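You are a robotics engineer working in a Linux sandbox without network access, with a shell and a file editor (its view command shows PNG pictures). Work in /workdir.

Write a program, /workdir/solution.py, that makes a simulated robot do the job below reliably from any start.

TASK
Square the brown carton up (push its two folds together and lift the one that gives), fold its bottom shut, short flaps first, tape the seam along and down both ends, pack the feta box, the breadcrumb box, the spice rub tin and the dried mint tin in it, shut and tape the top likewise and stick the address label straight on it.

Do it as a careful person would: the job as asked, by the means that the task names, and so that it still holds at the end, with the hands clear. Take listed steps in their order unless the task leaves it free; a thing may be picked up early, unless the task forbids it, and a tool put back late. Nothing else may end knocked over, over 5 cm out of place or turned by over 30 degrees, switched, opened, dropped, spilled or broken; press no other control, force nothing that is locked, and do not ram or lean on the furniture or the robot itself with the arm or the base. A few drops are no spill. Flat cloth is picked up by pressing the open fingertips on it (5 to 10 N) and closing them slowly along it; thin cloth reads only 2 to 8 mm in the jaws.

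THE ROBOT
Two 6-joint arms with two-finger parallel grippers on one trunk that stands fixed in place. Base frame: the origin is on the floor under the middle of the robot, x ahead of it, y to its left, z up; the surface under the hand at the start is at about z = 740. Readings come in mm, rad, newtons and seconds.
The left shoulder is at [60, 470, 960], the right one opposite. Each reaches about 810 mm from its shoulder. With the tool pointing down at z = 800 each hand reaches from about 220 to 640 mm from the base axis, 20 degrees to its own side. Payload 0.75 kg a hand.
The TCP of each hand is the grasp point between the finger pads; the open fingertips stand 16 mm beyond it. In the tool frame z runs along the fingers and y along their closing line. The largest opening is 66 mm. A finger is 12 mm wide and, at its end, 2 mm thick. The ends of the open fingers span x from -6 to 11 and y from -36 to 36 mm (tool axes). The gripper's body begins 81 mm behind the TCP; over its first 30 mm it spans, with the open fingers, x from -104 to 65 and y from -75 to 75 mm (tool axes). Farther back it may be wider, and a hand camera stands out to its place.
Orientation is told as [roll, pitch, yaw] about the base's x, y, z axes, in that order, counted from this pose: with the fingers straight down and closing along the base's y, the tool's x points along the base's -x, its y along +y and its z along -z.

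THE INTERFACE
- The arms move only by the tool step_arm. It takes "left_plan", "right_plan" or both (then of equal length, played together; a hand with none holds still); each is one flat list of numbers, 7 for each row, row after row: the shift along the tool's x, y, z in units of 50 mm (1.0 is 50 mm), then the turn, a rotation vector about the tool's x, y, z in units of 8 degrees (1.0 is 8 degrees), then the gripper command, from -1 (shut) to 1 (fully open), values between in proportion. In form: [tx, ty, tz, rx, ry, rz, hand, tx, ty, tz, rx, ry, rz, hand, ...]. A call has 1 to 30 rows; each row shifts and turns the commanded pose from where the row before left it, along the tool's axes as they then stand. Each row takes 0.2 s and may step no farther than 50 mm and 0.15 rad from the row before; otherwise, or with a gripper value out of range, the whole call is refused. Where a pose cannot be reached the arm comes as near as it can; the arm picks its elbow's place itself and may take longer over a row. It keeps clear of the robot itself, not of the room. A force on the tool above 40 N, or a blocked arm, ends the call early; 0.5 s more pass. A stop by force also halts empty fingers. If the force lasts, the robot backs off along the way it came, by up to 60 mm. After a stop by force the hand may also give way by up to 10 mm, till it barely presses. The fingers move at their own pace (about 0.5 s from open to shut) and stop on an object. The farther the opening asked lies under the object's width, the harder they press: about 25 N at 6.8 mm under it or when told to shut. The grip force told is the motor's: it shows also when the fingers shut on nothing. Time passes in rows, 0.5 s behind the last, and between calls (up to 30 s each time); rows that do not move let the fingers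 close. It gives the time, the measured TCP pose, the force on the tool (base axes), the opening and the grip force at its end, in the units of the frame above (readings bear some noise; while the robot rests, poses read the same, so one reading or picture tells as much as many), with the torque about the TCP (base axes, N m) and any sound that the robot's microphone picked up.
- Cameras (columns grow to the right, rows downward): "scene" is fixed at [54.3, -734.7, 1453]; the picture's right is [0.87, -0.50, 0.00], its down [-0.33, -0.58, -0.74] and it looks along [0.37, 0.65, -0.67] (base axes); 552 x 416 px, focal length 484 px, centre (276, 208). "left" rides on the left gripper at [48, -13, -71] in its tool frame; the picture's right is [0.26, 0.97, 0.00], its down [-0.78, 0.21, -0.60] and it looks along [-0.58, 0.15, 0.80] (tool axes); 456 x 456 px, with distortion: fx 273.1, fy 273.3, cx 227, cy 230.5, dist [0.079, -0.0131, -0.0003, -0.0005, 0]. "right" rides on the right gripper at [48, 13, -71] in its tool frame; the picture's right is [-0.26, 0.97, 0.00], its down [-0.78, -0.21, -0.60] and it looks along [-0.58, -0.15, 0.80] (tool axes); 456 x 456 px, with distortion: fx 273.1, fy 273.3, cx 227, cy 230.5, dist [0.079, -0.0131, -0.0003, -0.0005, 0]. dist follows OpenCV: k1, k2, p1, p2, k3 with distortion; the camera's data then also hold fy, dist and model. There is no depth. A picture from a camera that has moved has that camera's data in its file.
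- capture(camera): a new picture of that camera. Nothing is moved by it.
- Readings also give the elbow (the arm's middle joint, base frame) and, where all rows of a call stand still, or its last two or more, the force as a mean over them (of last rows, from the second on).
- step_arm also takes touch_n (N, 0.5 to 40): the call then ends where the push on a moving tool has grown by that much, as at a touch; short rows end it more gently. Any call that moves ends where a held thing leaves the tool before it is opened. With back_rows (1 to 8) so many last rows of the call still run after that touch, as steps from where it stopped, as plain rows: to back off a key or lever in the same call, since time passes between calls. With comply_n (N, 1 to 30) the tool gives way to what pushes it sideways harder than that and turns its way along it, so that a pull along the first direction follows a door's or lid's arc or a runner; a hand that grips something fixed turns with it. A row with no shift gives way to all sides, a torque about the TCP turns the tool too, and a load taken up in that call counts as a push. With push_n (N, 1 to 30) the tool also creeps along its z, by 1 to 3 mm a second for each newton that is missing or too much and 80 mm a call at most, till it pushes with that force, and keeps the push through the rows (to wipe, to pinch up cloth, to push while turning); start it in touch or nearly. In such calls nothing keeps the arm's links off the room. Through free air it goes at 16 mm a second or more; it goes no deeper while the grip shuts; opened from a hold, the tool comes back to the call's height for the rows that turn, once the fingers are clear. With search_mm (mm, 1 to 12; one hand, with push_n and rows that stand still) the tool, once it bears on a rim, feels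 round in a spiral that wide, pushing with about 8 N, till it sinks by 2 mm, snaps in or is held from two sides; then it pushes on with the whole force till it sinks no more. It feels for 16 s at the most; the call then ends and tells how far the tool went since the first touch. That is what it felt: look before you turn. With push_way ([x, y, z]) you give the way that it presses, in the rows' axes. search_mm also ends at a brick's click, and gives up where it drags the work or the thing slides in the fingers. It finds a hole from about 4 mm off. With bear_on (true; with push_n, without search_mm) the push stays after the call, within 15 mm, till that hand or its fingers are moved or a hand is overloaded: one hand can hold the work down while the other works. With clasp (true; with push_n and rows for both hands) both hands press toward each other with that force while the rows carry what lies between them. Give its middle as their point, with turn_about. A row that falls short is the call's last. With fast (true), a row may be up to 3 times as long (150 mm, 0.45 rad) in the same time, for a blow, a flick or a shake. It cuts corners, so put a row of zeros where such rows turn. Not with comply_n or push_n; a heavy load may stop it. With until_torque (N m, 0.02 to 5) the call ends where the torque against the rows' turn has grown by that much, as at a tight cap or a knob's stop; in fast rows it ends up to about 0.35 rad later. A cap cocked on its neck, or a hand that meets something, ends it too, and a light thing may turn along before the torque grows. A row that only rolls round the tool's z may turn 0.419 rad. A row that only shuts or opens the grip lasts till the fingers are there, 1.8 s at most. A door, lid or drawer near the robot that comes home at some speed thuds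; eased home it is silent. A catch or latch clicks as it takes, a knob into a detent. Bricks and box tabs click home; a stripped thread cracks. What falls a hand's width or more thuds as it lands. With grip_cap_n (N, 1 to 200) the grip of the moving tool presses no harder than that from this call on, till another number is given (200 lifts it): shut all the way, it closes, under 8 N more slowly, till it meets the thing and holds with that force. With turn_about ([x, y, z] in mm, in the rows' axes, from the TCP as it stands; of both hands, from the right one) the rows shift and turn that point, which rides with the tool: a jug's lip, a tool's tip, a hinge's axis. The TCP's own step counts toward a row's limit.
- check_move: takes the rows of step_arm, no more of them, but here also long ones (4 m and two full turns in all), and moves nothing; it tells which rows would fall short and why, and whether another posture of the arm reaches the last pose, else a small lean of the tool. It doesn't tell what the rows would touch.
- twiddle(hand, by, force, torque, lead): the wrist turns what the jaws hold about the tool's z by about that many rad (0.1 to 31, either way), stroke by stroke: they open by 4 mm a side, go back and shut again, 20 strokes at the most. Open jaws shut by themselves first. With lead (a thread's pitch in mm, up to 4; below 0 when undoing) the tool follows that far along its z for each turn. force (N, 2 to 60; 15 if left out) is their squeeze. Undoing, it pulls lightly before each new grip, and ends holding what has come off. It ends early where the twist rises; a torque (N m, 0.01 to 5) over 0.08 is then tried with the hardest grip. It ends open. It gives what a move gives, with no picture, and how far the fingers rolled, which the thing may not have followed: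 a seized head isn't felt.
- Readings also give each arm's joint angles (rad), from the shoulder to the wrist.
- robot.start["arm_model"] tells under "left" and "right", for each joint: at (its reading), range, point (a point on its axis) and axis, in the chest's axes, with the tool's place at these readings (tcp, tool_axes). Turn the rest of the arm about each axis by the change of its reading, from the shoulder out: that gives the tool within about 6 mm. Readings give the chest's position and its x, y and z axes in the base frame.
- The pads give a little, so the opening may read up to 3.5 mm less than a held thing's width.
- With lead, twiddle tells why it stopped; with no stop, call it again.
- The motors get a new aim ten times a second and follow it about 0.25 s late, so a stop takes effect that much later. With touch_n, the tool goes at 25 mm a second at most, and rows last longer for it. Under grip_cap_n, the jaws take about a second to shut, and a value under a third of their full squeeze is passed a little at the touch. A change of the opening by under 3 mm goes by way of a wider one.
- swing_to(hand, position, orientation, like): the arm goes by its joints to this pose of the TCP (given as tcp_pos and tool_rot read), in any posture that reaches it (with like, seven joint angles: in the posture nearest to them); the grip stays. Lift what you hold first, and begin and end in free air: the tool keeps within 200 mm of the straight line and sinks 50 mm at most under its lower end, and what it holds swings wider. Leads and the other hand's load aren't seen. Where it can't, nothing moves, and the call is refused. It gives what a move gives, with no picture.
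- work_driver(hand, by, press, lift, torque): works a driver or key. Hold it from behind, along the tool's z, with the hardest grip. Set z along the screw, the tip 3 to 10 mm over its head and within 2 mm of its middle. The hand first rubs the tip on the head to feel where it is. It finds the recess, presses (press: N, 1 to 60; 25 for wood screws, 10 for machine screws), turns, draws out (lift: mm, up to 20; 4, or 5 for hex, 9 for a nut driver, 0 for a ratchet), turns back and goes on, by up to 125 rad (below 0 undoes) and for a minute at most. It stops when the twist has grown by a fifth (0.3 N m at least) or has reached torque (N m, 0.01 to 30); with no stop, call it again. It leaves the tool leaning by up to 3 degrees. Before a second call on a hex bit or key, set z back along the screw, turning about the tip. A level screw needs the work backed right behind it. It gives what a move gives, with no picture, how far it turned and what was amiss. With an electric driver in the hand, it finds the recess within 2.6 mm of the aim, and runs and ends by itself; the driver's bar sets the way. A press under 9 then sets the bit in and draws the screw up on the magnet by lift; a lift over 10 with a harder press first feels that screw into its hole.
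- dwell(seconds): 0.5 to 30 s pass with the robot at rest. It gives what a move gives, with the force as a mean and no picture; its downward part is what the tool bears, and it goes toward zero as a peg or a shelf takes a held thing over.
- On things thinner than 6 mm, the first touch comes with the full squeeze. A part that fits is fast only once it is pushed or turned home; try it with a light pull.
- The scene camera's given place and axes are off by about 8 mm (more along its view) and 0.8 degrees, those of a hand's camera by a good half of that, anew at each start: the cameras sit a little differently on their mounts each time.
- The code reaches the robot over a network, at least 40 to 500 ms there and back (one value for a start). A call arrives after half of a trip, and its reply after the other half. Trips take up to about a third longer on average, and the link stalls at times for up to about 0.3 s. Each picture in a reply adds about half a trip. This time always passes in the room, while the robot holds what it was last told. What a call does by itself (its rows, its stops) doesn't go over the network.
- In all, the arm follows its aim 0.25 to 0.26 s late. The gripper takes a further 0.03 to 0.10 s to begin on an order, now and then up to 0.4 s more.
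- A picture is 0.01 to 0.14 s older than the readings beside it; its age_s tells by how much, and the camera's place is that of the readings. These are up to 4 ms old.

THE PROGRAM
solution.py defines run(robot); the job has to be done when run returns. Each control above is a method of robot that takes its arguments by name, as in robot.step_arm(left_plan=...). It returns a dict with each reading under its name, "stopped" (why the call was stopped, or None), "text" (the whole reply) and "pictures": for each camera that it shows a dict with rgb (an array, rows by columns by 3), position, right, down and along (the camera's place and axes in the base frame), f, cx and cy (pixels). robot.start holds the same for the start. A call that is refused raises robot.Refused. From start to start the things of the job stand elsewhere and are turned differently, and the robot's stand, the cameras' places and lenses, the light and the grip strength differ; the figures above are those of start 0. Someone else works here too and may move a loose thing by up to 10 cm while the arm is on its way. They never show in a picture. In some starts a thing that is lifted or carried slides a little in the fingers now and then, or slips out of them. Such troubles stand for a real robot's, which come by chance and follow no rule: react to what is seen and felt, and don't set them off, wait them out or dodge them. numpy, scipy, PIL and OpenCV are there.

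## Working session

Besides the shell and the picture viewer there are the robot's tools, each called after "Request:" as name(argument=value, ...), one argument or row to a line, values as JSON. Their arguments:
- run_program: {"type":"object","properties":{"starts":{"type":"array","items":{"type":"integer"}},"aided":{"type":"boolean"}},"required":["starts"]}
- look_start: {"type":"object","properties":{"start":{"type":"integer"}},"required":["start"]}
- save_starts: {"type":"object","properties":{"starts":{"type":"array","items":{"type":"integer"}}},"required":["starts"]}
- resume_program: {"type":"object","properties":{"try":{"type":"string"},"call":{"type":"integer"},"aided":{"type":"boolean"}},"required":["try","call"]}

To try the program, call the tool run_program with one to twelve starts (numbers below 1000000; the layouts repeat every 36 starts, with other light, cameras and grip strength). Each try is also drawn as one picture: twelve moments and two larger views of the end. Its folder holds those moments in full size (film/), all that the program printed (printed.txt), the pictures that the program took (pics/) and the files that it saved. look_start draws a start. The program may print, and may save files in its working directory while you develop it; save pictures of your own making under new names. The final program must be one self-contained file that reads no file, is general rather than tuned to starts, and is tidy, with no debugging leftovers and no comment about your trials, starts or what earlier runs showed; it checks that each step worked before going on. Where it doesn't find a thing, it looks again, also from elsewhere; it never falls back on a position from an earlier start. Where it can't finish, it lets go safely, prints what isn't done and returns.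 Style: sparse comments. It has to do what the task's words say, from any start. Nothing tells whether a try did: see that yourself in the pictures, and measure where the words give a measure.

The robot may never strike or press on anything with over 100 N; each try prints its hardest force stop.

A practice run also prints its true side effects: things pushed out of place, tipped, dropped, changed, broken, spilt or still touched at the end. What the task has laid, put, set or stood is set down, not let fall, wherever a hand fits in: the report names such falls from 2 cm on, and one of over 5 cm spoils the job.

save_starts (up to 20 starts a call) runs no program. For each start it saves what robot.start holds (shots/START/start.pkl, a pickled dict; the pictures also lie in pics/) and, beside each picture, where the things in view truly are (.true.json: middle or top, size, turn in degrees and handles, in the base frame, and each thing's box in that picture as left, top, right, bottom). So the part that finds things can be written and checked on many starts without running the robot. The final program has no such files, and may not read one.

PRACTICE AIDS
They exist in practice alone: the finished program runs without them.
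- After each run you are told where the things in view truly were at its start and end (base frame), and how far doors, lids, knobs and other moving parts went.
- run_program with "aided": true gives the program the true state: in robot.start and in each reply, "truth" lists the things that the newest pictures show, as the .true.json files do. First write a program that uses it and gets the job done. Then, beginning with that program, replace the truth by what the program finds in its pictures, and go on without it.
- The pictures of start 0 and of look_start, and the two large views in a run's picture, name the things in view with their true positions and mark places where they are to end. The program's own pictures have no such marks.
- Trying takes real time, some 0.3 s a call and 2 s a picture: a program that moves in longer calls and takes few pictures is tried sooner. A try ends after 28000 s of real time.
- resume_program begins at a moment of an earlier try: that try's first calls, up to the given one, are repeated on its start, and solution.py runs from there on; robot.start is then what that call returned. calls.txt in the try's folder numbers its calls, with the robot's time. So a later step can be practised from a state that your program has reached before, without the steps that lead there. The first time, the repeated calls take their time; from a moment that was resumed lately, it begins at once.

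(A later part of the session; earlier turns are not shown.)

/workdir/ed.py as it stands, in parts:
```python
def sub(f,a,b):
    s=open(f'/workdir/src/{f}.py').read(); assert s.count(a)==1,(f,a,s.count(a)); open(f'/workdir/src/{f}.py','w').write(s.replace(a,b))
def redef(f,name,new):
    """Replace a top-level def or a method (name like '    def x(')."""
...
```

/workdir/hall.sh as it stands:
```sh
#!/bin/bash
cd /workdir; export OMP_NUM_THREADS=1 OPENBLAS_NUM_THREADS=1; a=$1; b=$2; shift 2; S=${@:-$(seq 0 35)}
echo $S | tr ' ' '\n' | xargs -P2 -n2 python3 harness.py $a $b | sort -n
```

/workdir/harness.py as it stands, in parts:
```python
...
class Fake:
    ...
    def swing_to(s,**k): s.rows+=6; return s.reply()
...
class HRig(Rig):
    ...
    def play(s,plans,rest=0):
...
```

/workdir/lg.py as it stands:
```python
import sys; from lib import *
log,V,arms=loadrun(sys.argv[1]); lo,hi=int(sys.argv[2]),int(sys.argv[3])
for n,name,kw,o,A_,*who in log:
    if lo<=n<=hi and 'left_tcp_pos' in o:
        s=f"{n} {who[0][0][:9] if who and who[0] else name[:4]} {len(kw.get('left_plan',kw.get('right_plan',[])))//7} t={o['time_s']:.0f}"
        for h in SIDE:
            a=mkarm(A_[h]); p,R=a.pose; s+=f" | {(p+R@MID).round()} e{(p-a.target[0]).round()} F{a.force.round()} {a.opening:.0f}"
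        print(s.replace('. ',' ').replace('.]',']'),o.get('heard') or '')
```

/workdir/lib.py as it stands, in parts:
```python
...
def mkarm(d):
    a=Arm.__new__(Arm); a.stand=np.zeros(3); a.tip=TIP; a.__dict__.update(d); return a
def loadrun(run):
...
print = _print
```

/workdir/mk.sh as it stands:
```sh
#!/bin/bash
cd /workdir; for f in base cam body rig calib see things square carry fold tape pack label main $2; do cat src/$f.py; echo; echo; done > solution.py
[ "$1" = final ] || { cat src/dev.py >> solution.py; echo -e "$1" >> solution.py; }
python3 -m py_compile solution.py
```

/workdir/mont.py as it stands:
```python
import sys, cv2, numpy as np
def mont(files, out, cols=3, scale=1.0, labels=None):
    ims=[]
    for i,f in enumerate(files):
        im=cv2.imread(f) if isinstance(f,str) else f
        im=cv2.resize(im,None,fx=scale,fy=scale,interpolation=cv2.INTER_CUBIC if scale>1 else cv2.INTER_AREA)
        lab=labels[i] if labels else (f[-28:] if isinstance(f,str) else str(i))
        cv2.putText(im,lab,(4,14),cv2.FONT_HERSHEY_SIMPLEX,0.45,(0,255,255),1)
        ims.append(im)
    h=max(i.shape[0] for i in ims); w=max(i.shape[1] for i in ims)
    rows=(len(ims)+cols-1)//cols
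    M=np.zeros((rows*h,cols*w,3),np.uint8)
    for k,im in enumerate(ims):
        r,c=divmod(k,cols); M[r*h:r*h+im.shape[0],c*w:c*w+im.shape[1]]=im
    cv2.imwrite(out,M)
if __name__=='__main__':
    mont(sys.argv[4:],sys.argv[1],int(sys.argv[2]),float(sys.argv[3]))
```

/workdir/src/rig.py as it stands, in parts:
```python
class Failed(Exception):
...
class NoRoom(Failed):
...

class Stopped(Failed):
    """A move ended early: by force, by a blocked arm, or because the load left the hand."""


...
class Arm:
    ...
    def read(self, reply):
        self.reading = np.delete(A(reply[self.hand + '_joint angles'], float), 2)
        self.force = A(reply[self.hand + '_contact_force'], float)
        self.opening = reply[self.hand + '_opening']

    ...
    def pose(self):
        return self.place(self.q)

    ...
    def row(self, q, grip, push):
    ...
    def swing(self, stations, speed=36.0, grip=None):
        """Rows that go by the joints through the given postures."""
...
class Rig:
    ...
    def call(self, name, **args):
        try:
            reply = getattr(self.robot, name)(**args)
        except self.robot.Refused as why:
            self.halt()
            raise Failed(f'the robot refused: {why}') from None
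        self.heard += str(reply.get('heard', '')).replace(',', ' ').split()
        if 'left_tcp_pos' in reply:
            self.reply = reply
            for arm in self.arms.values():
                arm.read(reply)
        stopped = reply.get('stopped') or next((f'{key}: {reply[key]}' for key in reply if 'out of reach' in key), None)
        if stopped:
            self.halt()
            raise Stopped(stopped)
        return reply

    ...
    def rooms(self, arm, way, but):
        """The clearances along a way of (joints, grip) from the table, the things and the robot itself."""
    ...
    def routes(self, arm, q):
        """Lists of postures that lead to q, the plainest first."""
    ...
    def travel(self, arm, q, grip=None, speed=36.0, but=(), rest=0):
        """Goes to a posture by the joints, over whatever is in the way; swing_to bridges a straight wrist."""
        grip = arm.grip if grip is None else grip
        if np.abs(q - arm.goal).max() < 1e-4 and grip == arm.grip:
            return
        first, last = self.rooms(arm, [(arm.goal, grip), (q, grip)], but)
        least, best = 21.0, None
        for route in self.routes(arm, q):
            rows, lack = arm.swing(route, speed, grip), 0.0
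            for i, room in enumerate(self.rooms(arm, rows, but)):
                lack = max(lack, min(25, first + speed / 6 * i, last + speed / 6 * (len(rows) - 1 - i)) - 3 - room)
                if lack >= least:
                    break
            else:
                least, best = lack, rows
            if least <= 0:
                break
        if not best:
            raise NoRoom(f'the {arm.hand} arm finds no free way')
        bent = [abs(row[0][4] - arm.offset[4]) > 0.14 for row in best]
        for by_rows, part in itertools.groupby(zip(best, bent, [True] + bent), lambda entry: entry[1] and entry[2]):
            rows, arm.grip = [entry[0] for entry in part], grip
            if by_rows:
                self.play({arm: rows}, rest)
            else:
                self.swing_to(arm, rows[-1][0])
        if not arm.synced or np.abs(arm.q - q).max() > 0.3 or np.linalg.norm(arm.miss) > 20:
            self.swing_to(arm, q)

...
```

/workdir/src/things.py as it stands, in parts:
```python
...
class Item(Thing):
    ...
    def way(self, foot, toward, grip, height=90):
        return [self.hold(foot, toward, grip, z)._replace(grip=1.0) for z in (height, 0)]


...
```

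```bash
cd /workdir && python3 lg.py 073_start161 329 345; grep -n "swing_to" runs/073_start161/calls.txt | sed -n 1,60p | tail -22 | cut -c1-260; grep -n -A12 "refused" runs/073_start161/notes.txt | tail -30;  python3 lg.py 073_start186 498 507;  python3 lg.py 073_start178 54 60
```

```text
330 pick_up 4 t=738 | [464 246 808] e[1 0 2] F[3 0 4] 66 | [ 357 -389 1082] e[-4  0 -0] F[6 1 1] 66 
331 pick_up 1 t=738 | [464 246 806] e[-0  0 -1] F[3 0 3] 66 | [ 357 -389 1082] e[-4  0 -0] F[5 1 1] 66 
333 pick_up 4 t=741 | [462 245 769] e[-1 -1 -1] F[1 1 4] 66 | [ 357 -389 1082] e[-4  0  0] F[6 2 0] 66 
334 pick_up 2 t=742 | [463 245 769] e[-0 -1 -1] F[-1  0  6] 52 | [ 357 -389 1082] e[-4  0  0] F[ 4  1 -0] 66 
335 pick_up 4 t=744 | [462 244 836] e[-1 -3 -4] F[-1  0 -8] 52 | [ 357 -389 1082] e[-4  0 -0] F[5 2 1] 66 
336 set_down 8 t=747 | [519  85 896] e[ 2 -0 -4] F[-6  5  3] 52 | [ 356 -389 1082] e[-5  0  0] F[4 1 0] 66 
339 inspect 6 t=750 | [520  85 896] e[ 0 -1 -0] F[-3  3  2] 52 | [ 284 -282 1157] e[ 1 -1  9] F[ 2  1 -4] 66 
340 inspect 0 t=750 | [520  85 896] e[ 0 -1 -0] F[-4  3  2] 52 | [ 282 -283 1153] e[-1 -2  4] F[2 1 5] 66 
341 inspect 9 t=753 | [520  84 897] e[ 1 -1  1] F[-3  2  1] 52 | [ 372 -338 1150] e[-1  1  1] F[-8 -1 -7] 66 
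343 inspect 17 t=758 | [521  84 897] e[ 1 -1  1] F[-2  3  1] 52 | [ 268 -175 1149] e[-0 -1  0] F[-4 -8 -8] 66 
345 set_down 9 t=762 | [465 242 847] e[ 2 -4  6] F[ 8 -4 -6] 52 | [ 268 -175 1149] e[-0 -1 -0] F[-2 -6 -4] 66 
1:1 1.4 s swing_to
2:2 3.1 s swing_to
96:96 212.9 s swing_to
107:107 243.2 s swing_to
218:218 513.4 s swing_to
231:231 550.2 s swing_to
339:339 750.5 s swing_to
345:345 763.2 s swing_to
364:364 789.6 s swing_to
370:370 802.0 s swing_to
386:386 825.9 s swing_to
392:392 838.2 s swing_to
409:409 862.6 s swing_to
415:415 875.0 s swing_to
430:430 897.1 s swing_to
438:438 909.3 s swing_to
559:559 1130.0 s swing_to
572:572 1163.2 s swing_to
634:634 1299.9 s swing_to
661:661 1366.1 s swing_to
685:685 1421.1 s swing_to
49:Trouble: the robot refused: it found no way there; nothing moved
50-337 back_off
51-344 see carton 2 0.38 [ 389. -214.  -54.] mv=1 err=2,2,0.5 [0.0, 0.0] [-51.0, -57.0] -52 -58 0 0
52-353 see feta box 1 0.98 [459. 259. 102.] mv=3 err=1,2,0.4
53-358 see feta box 1 0.98 [459. 258. 102.] mv=0 err=1,1,0.4
54:Trouble: the robot refused: it found no way there; nothing moved
55-363 back_off
56-370 see carton 2 0.38 [ 389. -213.  -54.] mv=0 err=2,2,0.5 [0.0, 0.0] [-51.0, -57.0] -52 -58 0 0
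57-379 see feta box 1 0.98 [456. 259. 102.] mv=4 err=2,2,0.0
58-381 see feta box 1 0.98 [455. 259. 102.] mv=0 err=1,2,0.0
59:Trouble: the robot refused: it found no way there; nothing moved
60-386 back_off
61-393 see carton 2 0.38 [ 389. -213.  -54.] mv=0 err=2,2,0.5 [0.0, 0.0] [-51.0, -57.0] -52 -58 0 0
62-402 see feta box 1 0.97 [453. 259. 102.] mv=3 err=2,2,-0.4
63-405 see feta box 1 0.97 [453. 259. 102.] mv=1 err=2,2,0.0
64:Trouble: the robot refused: it found no way there; nothing moved
65-410 back_off
66-417 see carton 2 0.38 [ 389. -214.  -54.] mv=0 err=2,2,0.3 [0.0, 0.0] [-51.0, -57.0] -52 -58 0 0
67-426 see feta box 1 0.98 [450. 258. 101.] mv=4 err=1,1,0.2
68-429 see feta box 1 0.98 [450. 259. 101.] mv=0 err=1,2,0.2
69-445 see feta box 1 0.93 [366.  16. 135.] mv=1 err=2,1,0.4
70-448 see feta box 1 0.94 [366.  16. 135.] mv=1 err=2,1,-0.4
71-465 see spice rub tin 1 0.90 [486. 150.   0.] mv=1 err=3,2,-0.0
72-469 see spice rub tin 1 0.88 [485. 150.   0.] mv=1 err=2,2,-0.0
73-483 see spice rub tin 1 0.81 [342.  18.  60.] mv=3 err=2,2,-0.0
74-488 see spice rub tin 1 0.74 [342.  18.  60.] mv=0 err=2,2,-0.0
75-507 see dried mint tin 1 0.90 [394. 129.   0.] mv=2 err=4,2,-0.0
76-509 see dried mint tin 1 0.92 [393. 129.   0.] mv=1 err=3,2,-0.0
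498 aim_gun 1 t=984 | [ 360 -167  851] e[-2  3 -1] F[-1 -1 27] 66 | [ 509 -341 1066] e[-0  1  0] F[-7 -1 -8] 22 
500 start_tap 8 t=986 | [ 359 -166  851] e[-2  3 -2] F[-0  0 26] 66 | [ 508 -339  974] e[-1 -1 -1] F[ 1 -1  1] 22 
501 start_tap 7 t=988 | [ 359 -166  851] e[-2  3 -2] F[ 0 -2 28] 66 | [ 488 -316  970] e[-7  5 -5] F[12 -2 -5] 23 rip
502 start_tap 6 t=990 | [ 359 -166  851] e[-2  3 -2] F[-1 -0 27] 66 | [ 490 -313 1010] e[-5  7 -1] F[  3  -2 -11] 24 rip
503 cross_edg 17 t=994 | [ 359 -166  851] e[-2  3 -2] F[-0  0 26] 66 | [ 465 -289 1031] e[-8  0 -2] F[8 1 9] 22 snap, rip
504 draw_tape 9 t=997 | [ 359 -166  851] e[-2  3 -2] F[-1  2 28] 66 | [ 420 -233 1030] e[-6 -6 -2] F[6 2 7] 22 rip, rip
505 tear_off 20 t=1002 | [ 359 -166  851] e[-2  3 -2] F[-0  0 27] 66 | [ 399 -194 1147] e[-2 -2 -3] F[-3 -6 -9] 22 snap
507 withdraw 11 t=1005 | [ 346 -146  943] e[ 1  1 -1] F[  3 -11  -2] 66 | [ 398 -194 1148] e[-2 -2 -2] F[-2 -5 -8] 22 
54 drag 19 t=109 | [317 -98 797] e[ 2  1 -1] F[-4 10  3] 0 | [ 404 -745  852] e[ 5 -1 -0] F[ 1 -1 -4] 44 
55 drag 29 t=115 | [317 -99 797] e[ 2 -0 -1] F[-2  5  2] 0 | [ 406 -360  796] e[-0  0  1] F[-6 -2  1] 0 
56 drag 1 t=116 | [315 -99 798] e[-0  1 -0] F[  5 -12  -4] 0 | [ 406 -359  795] e[-0  0  0] F[-6 -2  1] 0 
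57 drag 6 t=118 | [310 -96 753] e[-5  3 -0] F[-6 15 16] 0 | [ 402 -361  750] e[-4 -1  0] F[-4 -4 21] 0 
58 drag 12 t=121 | [ 294 -163  753] e[0 0 0] F[-2 14 10] 0 | [ 384 -427  750] e[0 0 0] F[9 6 5] 0 
60 withdraw 8 t=124 | [ 278 -148  844] e[-8 -2 -8] F[  5 -14  -3] 0 | [ 383 -431  750] e[-1 -4 -0] F[ 3  0 -0] 0 
```

```bash
cd /workdir && cat > t_g.py <<'E'
from lib import *
log,V,arms=loadrun('073_start161')
for n,name,kw,o,A_,who in log:
    if n in (335,336,345,346,347,360,361,362,363,364,432,433,434,435,436,437,438,439,440,441):
        a=mkarm(A_['left']); print(n,name,who,len(kw.get('left_plan',[]))//7,np.degrees(a.reading).round(),np.degrees(a.goal-a.offset).round(),a.pose[0].round(), kw if name=='swing_to' else '')
E
python3 t_g.py; sed -n 335,340p runs/073_start161/calls.txt
```

```text
335 step_arm ['pick_up'] 4 [ 18.  22. 108.  39.  42.  86.] [ 18.  22. 108.  39.  43.  87.] [460. 254. 848.] 
336 step_arm ['set_down'] 8 [ 37.  27. 101.  97.  10.  57.] [ 37.  26. 101.  97.  10.  56.] [510.  97. 902.] 
345 step_arm ['set_down'] 9 [ 18.  21. 108.  41.  42.  86.] [ 18.  22. 108.  39.  43.  87.] [463. 253. 858.] 
346 swing_to ['set_down'] 0 [ 18.  21. 109.  40.  42.  86.] [ 18.  22. 108.  39.  43.  87.] [460. 256. 857.] {'hand': 'left', 'position': [459.64713135788685, 250.70118704234142, 862.4122325633589], 'like': [0.3130565132155033, 0.3541552279165009, 0.0, 1.881382664075891, 0.6856650963964522, 0.7427524893813312, 1.514594073431268], 'orientation': [-0.06856053658916195, 0.5187651209962407, 1.6604024914831532]}
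347 step_arm ['set_down'] 4 [ 18.  29. 109.  47.  37.  76.] [ 18.  29. 109.  47.  36.  77.] [460. 257. 797.] 
360 step_arm ['pick_up'] 2 [ 18.  31. 110.  49.  35.  74.] [ 18.  31. 110.  49.  35.  74.] [460. 257. 783.] 
361 step_arm ['pick_up'] 4 [ 18.  22. 109.  39.  42.  86.] [ 18.  22. 108.  39.  43.  86.] [459. 258. 848.] 
362 step_arm ['set_down'] 8 [ 37.  26. 102.  96.  11.  57.] [ 37.  26. 101.  97.  10.  56.] [507.  99. 905.] 
364 capture ['scene'] 0 [ 37.  26. 102.  96.  11.  57.] [ 37.  26. 102.  96.  11.  57.] [507.  99. 905.] 
432 step_arm ['pick_up'] 4 [ 18.  21. 111.  40.  42.  84.] [ 18.  20. 110.  40.  43.  85.] [449. 260. 847.] 
433 step_arm ['set_down'] 8 [ 38.  25. 103.  97.  10.  55.] [ 37.  25. 102.  98.  10.  55.] [501. 102. 904.] 
434 swing_to ['set_down'] 0 [ 50.  28.  98. 134. -10.  36.] [ 50.  28.  98. 134. -10.  36.] [461.  52. 881.] {'hand': 'left', 'position': [458.3843399760218, 37.07355782419222, 893.6621954432608], 'like': [0.8693946409050608, 0.4877654759531779, 0.0, 1.6900682058324443, 2.340163389127399, -0.174923924378922, 0.6296327804247073], 'orientation': [-0.29927952449525086, 0.8066379817650682, 2.0357390475035677]}
435 step_arm ['set_down'] 4 [ 59.  31.  94. 163. -26.  22.] [ 59.  31.  94. 163. -26.  21.] [366.  16. 842.] 
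436 step_arm ['set_down'] 4 [ 60.  37.  95. 158. -19.  27.] [ 59.  37.  95. 158. -19.  27.] [364.  15. 789.] 
437 step_arm ['set_down'] 1 [ 59.  37.  95. 158. -18.  27.] [ 59.  37.  95. 158. -19.  27.] [367.  15. 788.] 
438 step_arm ['set_down'] 3 [ 59.  39.  95. 155. -17.  30.] [ 59.  39.  95. 156. -17.  29.] [367.  17. 772.] 
439 step_arm ['set_down'] 3 [ 59.  39.  94. 155. -17.  30.] [ 59.  39.  95. 156. -17.  29.] [367.  17. 773.] 
440 step_arm ['set_down'] 5 [ 59.  31.  93. 164. -26.  20.] [ 59.  31.  94. 163. -26.  21.] [368.  15. 843.] 
441 step_arm ['pack'] 4 [ 54.  26.  93. 141. -10.  20.] [ 54.  26.  93. 141. -10.  20.] [443.   3. 939.] 
335 743.7 s step_arm
336 746.7 s step_arm
337 747.3 s capture
338 749.5 s step_arm
339 750.5 s swing_to
340 753.1 s step_arm
```

```bash
cd /workdir && cat > e1.py <<'E'
from ed import *
sub('rig','''class Stopped(Failed):''','''class Refused(Failed):
    pass


class Stopped(Failed):''')
sub('rig',"raise Failed(f'the robot refused: {why}') from None","raise Refused(f'the robot refused: {why}') from None")
redef('rig','travel','''    def travel(self, arm, q, grip=None, speed=36.0, rest=0):
        """Goes to a posture by the joints, over whatever is in the way."""
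        grip = arm.grip if grip is None else grip
        if np.abs(q - arm.goal).max() < 1e-4 and grip == arm.grip:
            return
        for skip in (0, 3):
            with contextlib.suppress(Refused):
                return self.run_route(arm, self.free_route(arm, q, grip, speed, skip), rest)
        self.run_route(arm, self.free_route(arm, q, grip, speed, 5), rest)

    def free_route(self, arm, q, grip, speed, skip):
        """The rows of the first route that keeps clear, after so many plain ones."""
        first, last = self.rooms(arm, [(arm.goal, grip), (q, grip)], ())
        least, best = 21.0, None
        for route in itertools.islice(self.routes(arm, q), skip, None):
            rows, lack = arm.swing(route, speed, grip), 0.0
            for i, room in enumerate(self.rooms(arm, rows, ())):
                lack = max(lack, min(25, first + speed / 6 * i, last + speed / 6 * (len(rows) - 1 - i)) - 3 - room)
                if lack >= least:
                    break
            else:
                least, best = lack, rows
            if least <= 0:
                break
        if not best:
            raise NoRoom(f'the {arm.hand} arm finds no free way')
        return best

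    def run_route(self, arm, route, rest):
        """swing_to bridges the parts in which the wrist is straight."""
        q, grip, _ = route[-1]
        bent = [abs(row[0][4] - arm.offset[4]) > 0.14 for row in route]
        for by_rows, part in itertools.groupby(zip(route, bent, [True] + bent), lambda entry: entry[1] and entry[2]):
            rows, arm.grip = [entry[0] for entry in part], grip
            if by_rows:
                self.play({arm: rows}, rest)
            else:
                self.swing_to(arm, rows[-1][0])
        if not arm.synced or np.abs(arm.q - q).max() > 0.3 or np.linalg.norm(arm.miss) > 20:
            self.swing_to(arm, q)
''')
E
cat ed.py; grep -n "travel(.*but" src/*.py; grep -n "travel(" src/{calib,square,carry,fold,label}.py
```

```text
def sub(f,a,b):
    s=open(f'/workdir/src/{f}.py').read(); assert s.count(a)==1,(f,a,s.count(a)); open(f'/workdir/src/{f}.py','w').write(s.replace(a,b))
def redef(f,name,new):
    """Replace a top-level def or a method (name like '    def x(')."""
    s=open(f'/workdir/src/{f}.py').read(); head=name if 'def ' in name else f'def {name}('
    ind=len(head)-len(head.lstrip()); L=s.split('\n'); I=[i for i,l in enumerate(L) if l.startswith(head)]; assert len(I)==1,(f,name,I); i=I[0]; j=i+1
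    while j<len(L) and (not L[j].strip() or len(L[j])-len(L[j].lstrip())>ind): j+=1
    while not L[j-1].strip(): j-=1
    if not new:
        while j<len(L) and not L[j].strip(): j+=1
    open(f'/workdir/src/{f}.py','w').write('\n'.join(L[:i]+(new.strip('\n').split('\n') if new else [])+L[j:]))
src/fold.py:40:    rig.travel(right, q, SHUT, but=['carton'])
src/fold.py:58:    rig.travel(left, q, SHUT, but=['carton'])
src/fold.py:81:    rig.travel(arm, q, SHUT, but=['carton'])
src/label.py:64:    rig.travel(left, PARKED, but=['carton'])
src/rig.py:297:    def travel(self, arm, q, grip=None, speed=36.0, but=(), rest=0):
src/square.py:72:        rig.travel(arm, rig.choose(arm, {0: way})[1], SHUT)
src/square.py:120:        rig.travel(arm, rig.choose(arm, {0: way})[1], way[0].grip)
src/square.py:159:    rig.travel(left, PARKED)
src/carry.py:32:        rig.travel(arm, q, ways[picks[arm]][0].grip)
src/fold.py:21:        rig.travel(arm, q, SHUT)
src/fold.py:40:    rig.travel(right, q, SHUT, but=['carton'])
src/fold.py:58:    rig.travel(left, q, SHUT, but=['carton'])
src/fold.py:81:    rig.travel(arm, q, SHUT, but=['carton'])
src/fold.py:156:        rig.travel(arm, q, SHUT)
src/label.py:32:    rig.travel(left, rig.choose(left, {0: way}, (label.name, 'arm'))[1], way[0].grip)
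src/label.py:54:    rig.travel(left, rig.choose(left, {0: way})[1], speed=24)
src/label.py:59:    rig.travel(right, rig.choose(right, {0: [over(40, 40), over(48, 0), over(-52, 0)]})[1], grip_for(42))
src/label.py:64:    rig.travel(left, PARKED, but=['carton'])
src/label.py:73:                rig.travel(rig.right, PARKED)
src/label.py:75:                rig.travel(rig.right, PARKED)
```

```bash
cd /workdir && python3 - <<'E'
s=open('e1.py').read()
s=s.replace("redef('rig','travel',","redef('rig','    def travel(',").replace("speed=36.0, rest=0):","speed=36.0, but=(), rest=0):").replace("grip, speed, skip), rest)","grip, speed, but, skip), rest)").replace("grip, speed, 5), rest)","grip, speed, but, 5), rest)").replace("grip, speed, skip):","grip, speed, but, skip):").replace("(q, grip)], ())","(q, grip)], but)").replace("rows, ()))","rows, but))")
open('e1.py','w').write(s)
E
python3 e1.py && ./mk.sh 'LAST=10' && time ./hall.sh 0 10 3 17 2>&1 | cut -c1-300; cp -r src src_ctx15
```

```text
3 ok t=1054 p=67 cpu=9 drag2[  4 -19  25] (35,35)/25>[405 -95](44,5) set_down:r=2 pin_aside:l:lim=-1
17 ok t=1068 p=67 cpu=8 drag2[ 8 -5 11] (35,35)/25>[405 -95](44,5) set_down:r=2 pin_aside:l:lim=-1
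real	0m17.278s
user	0m17.226s
sys	0m0.044s
```

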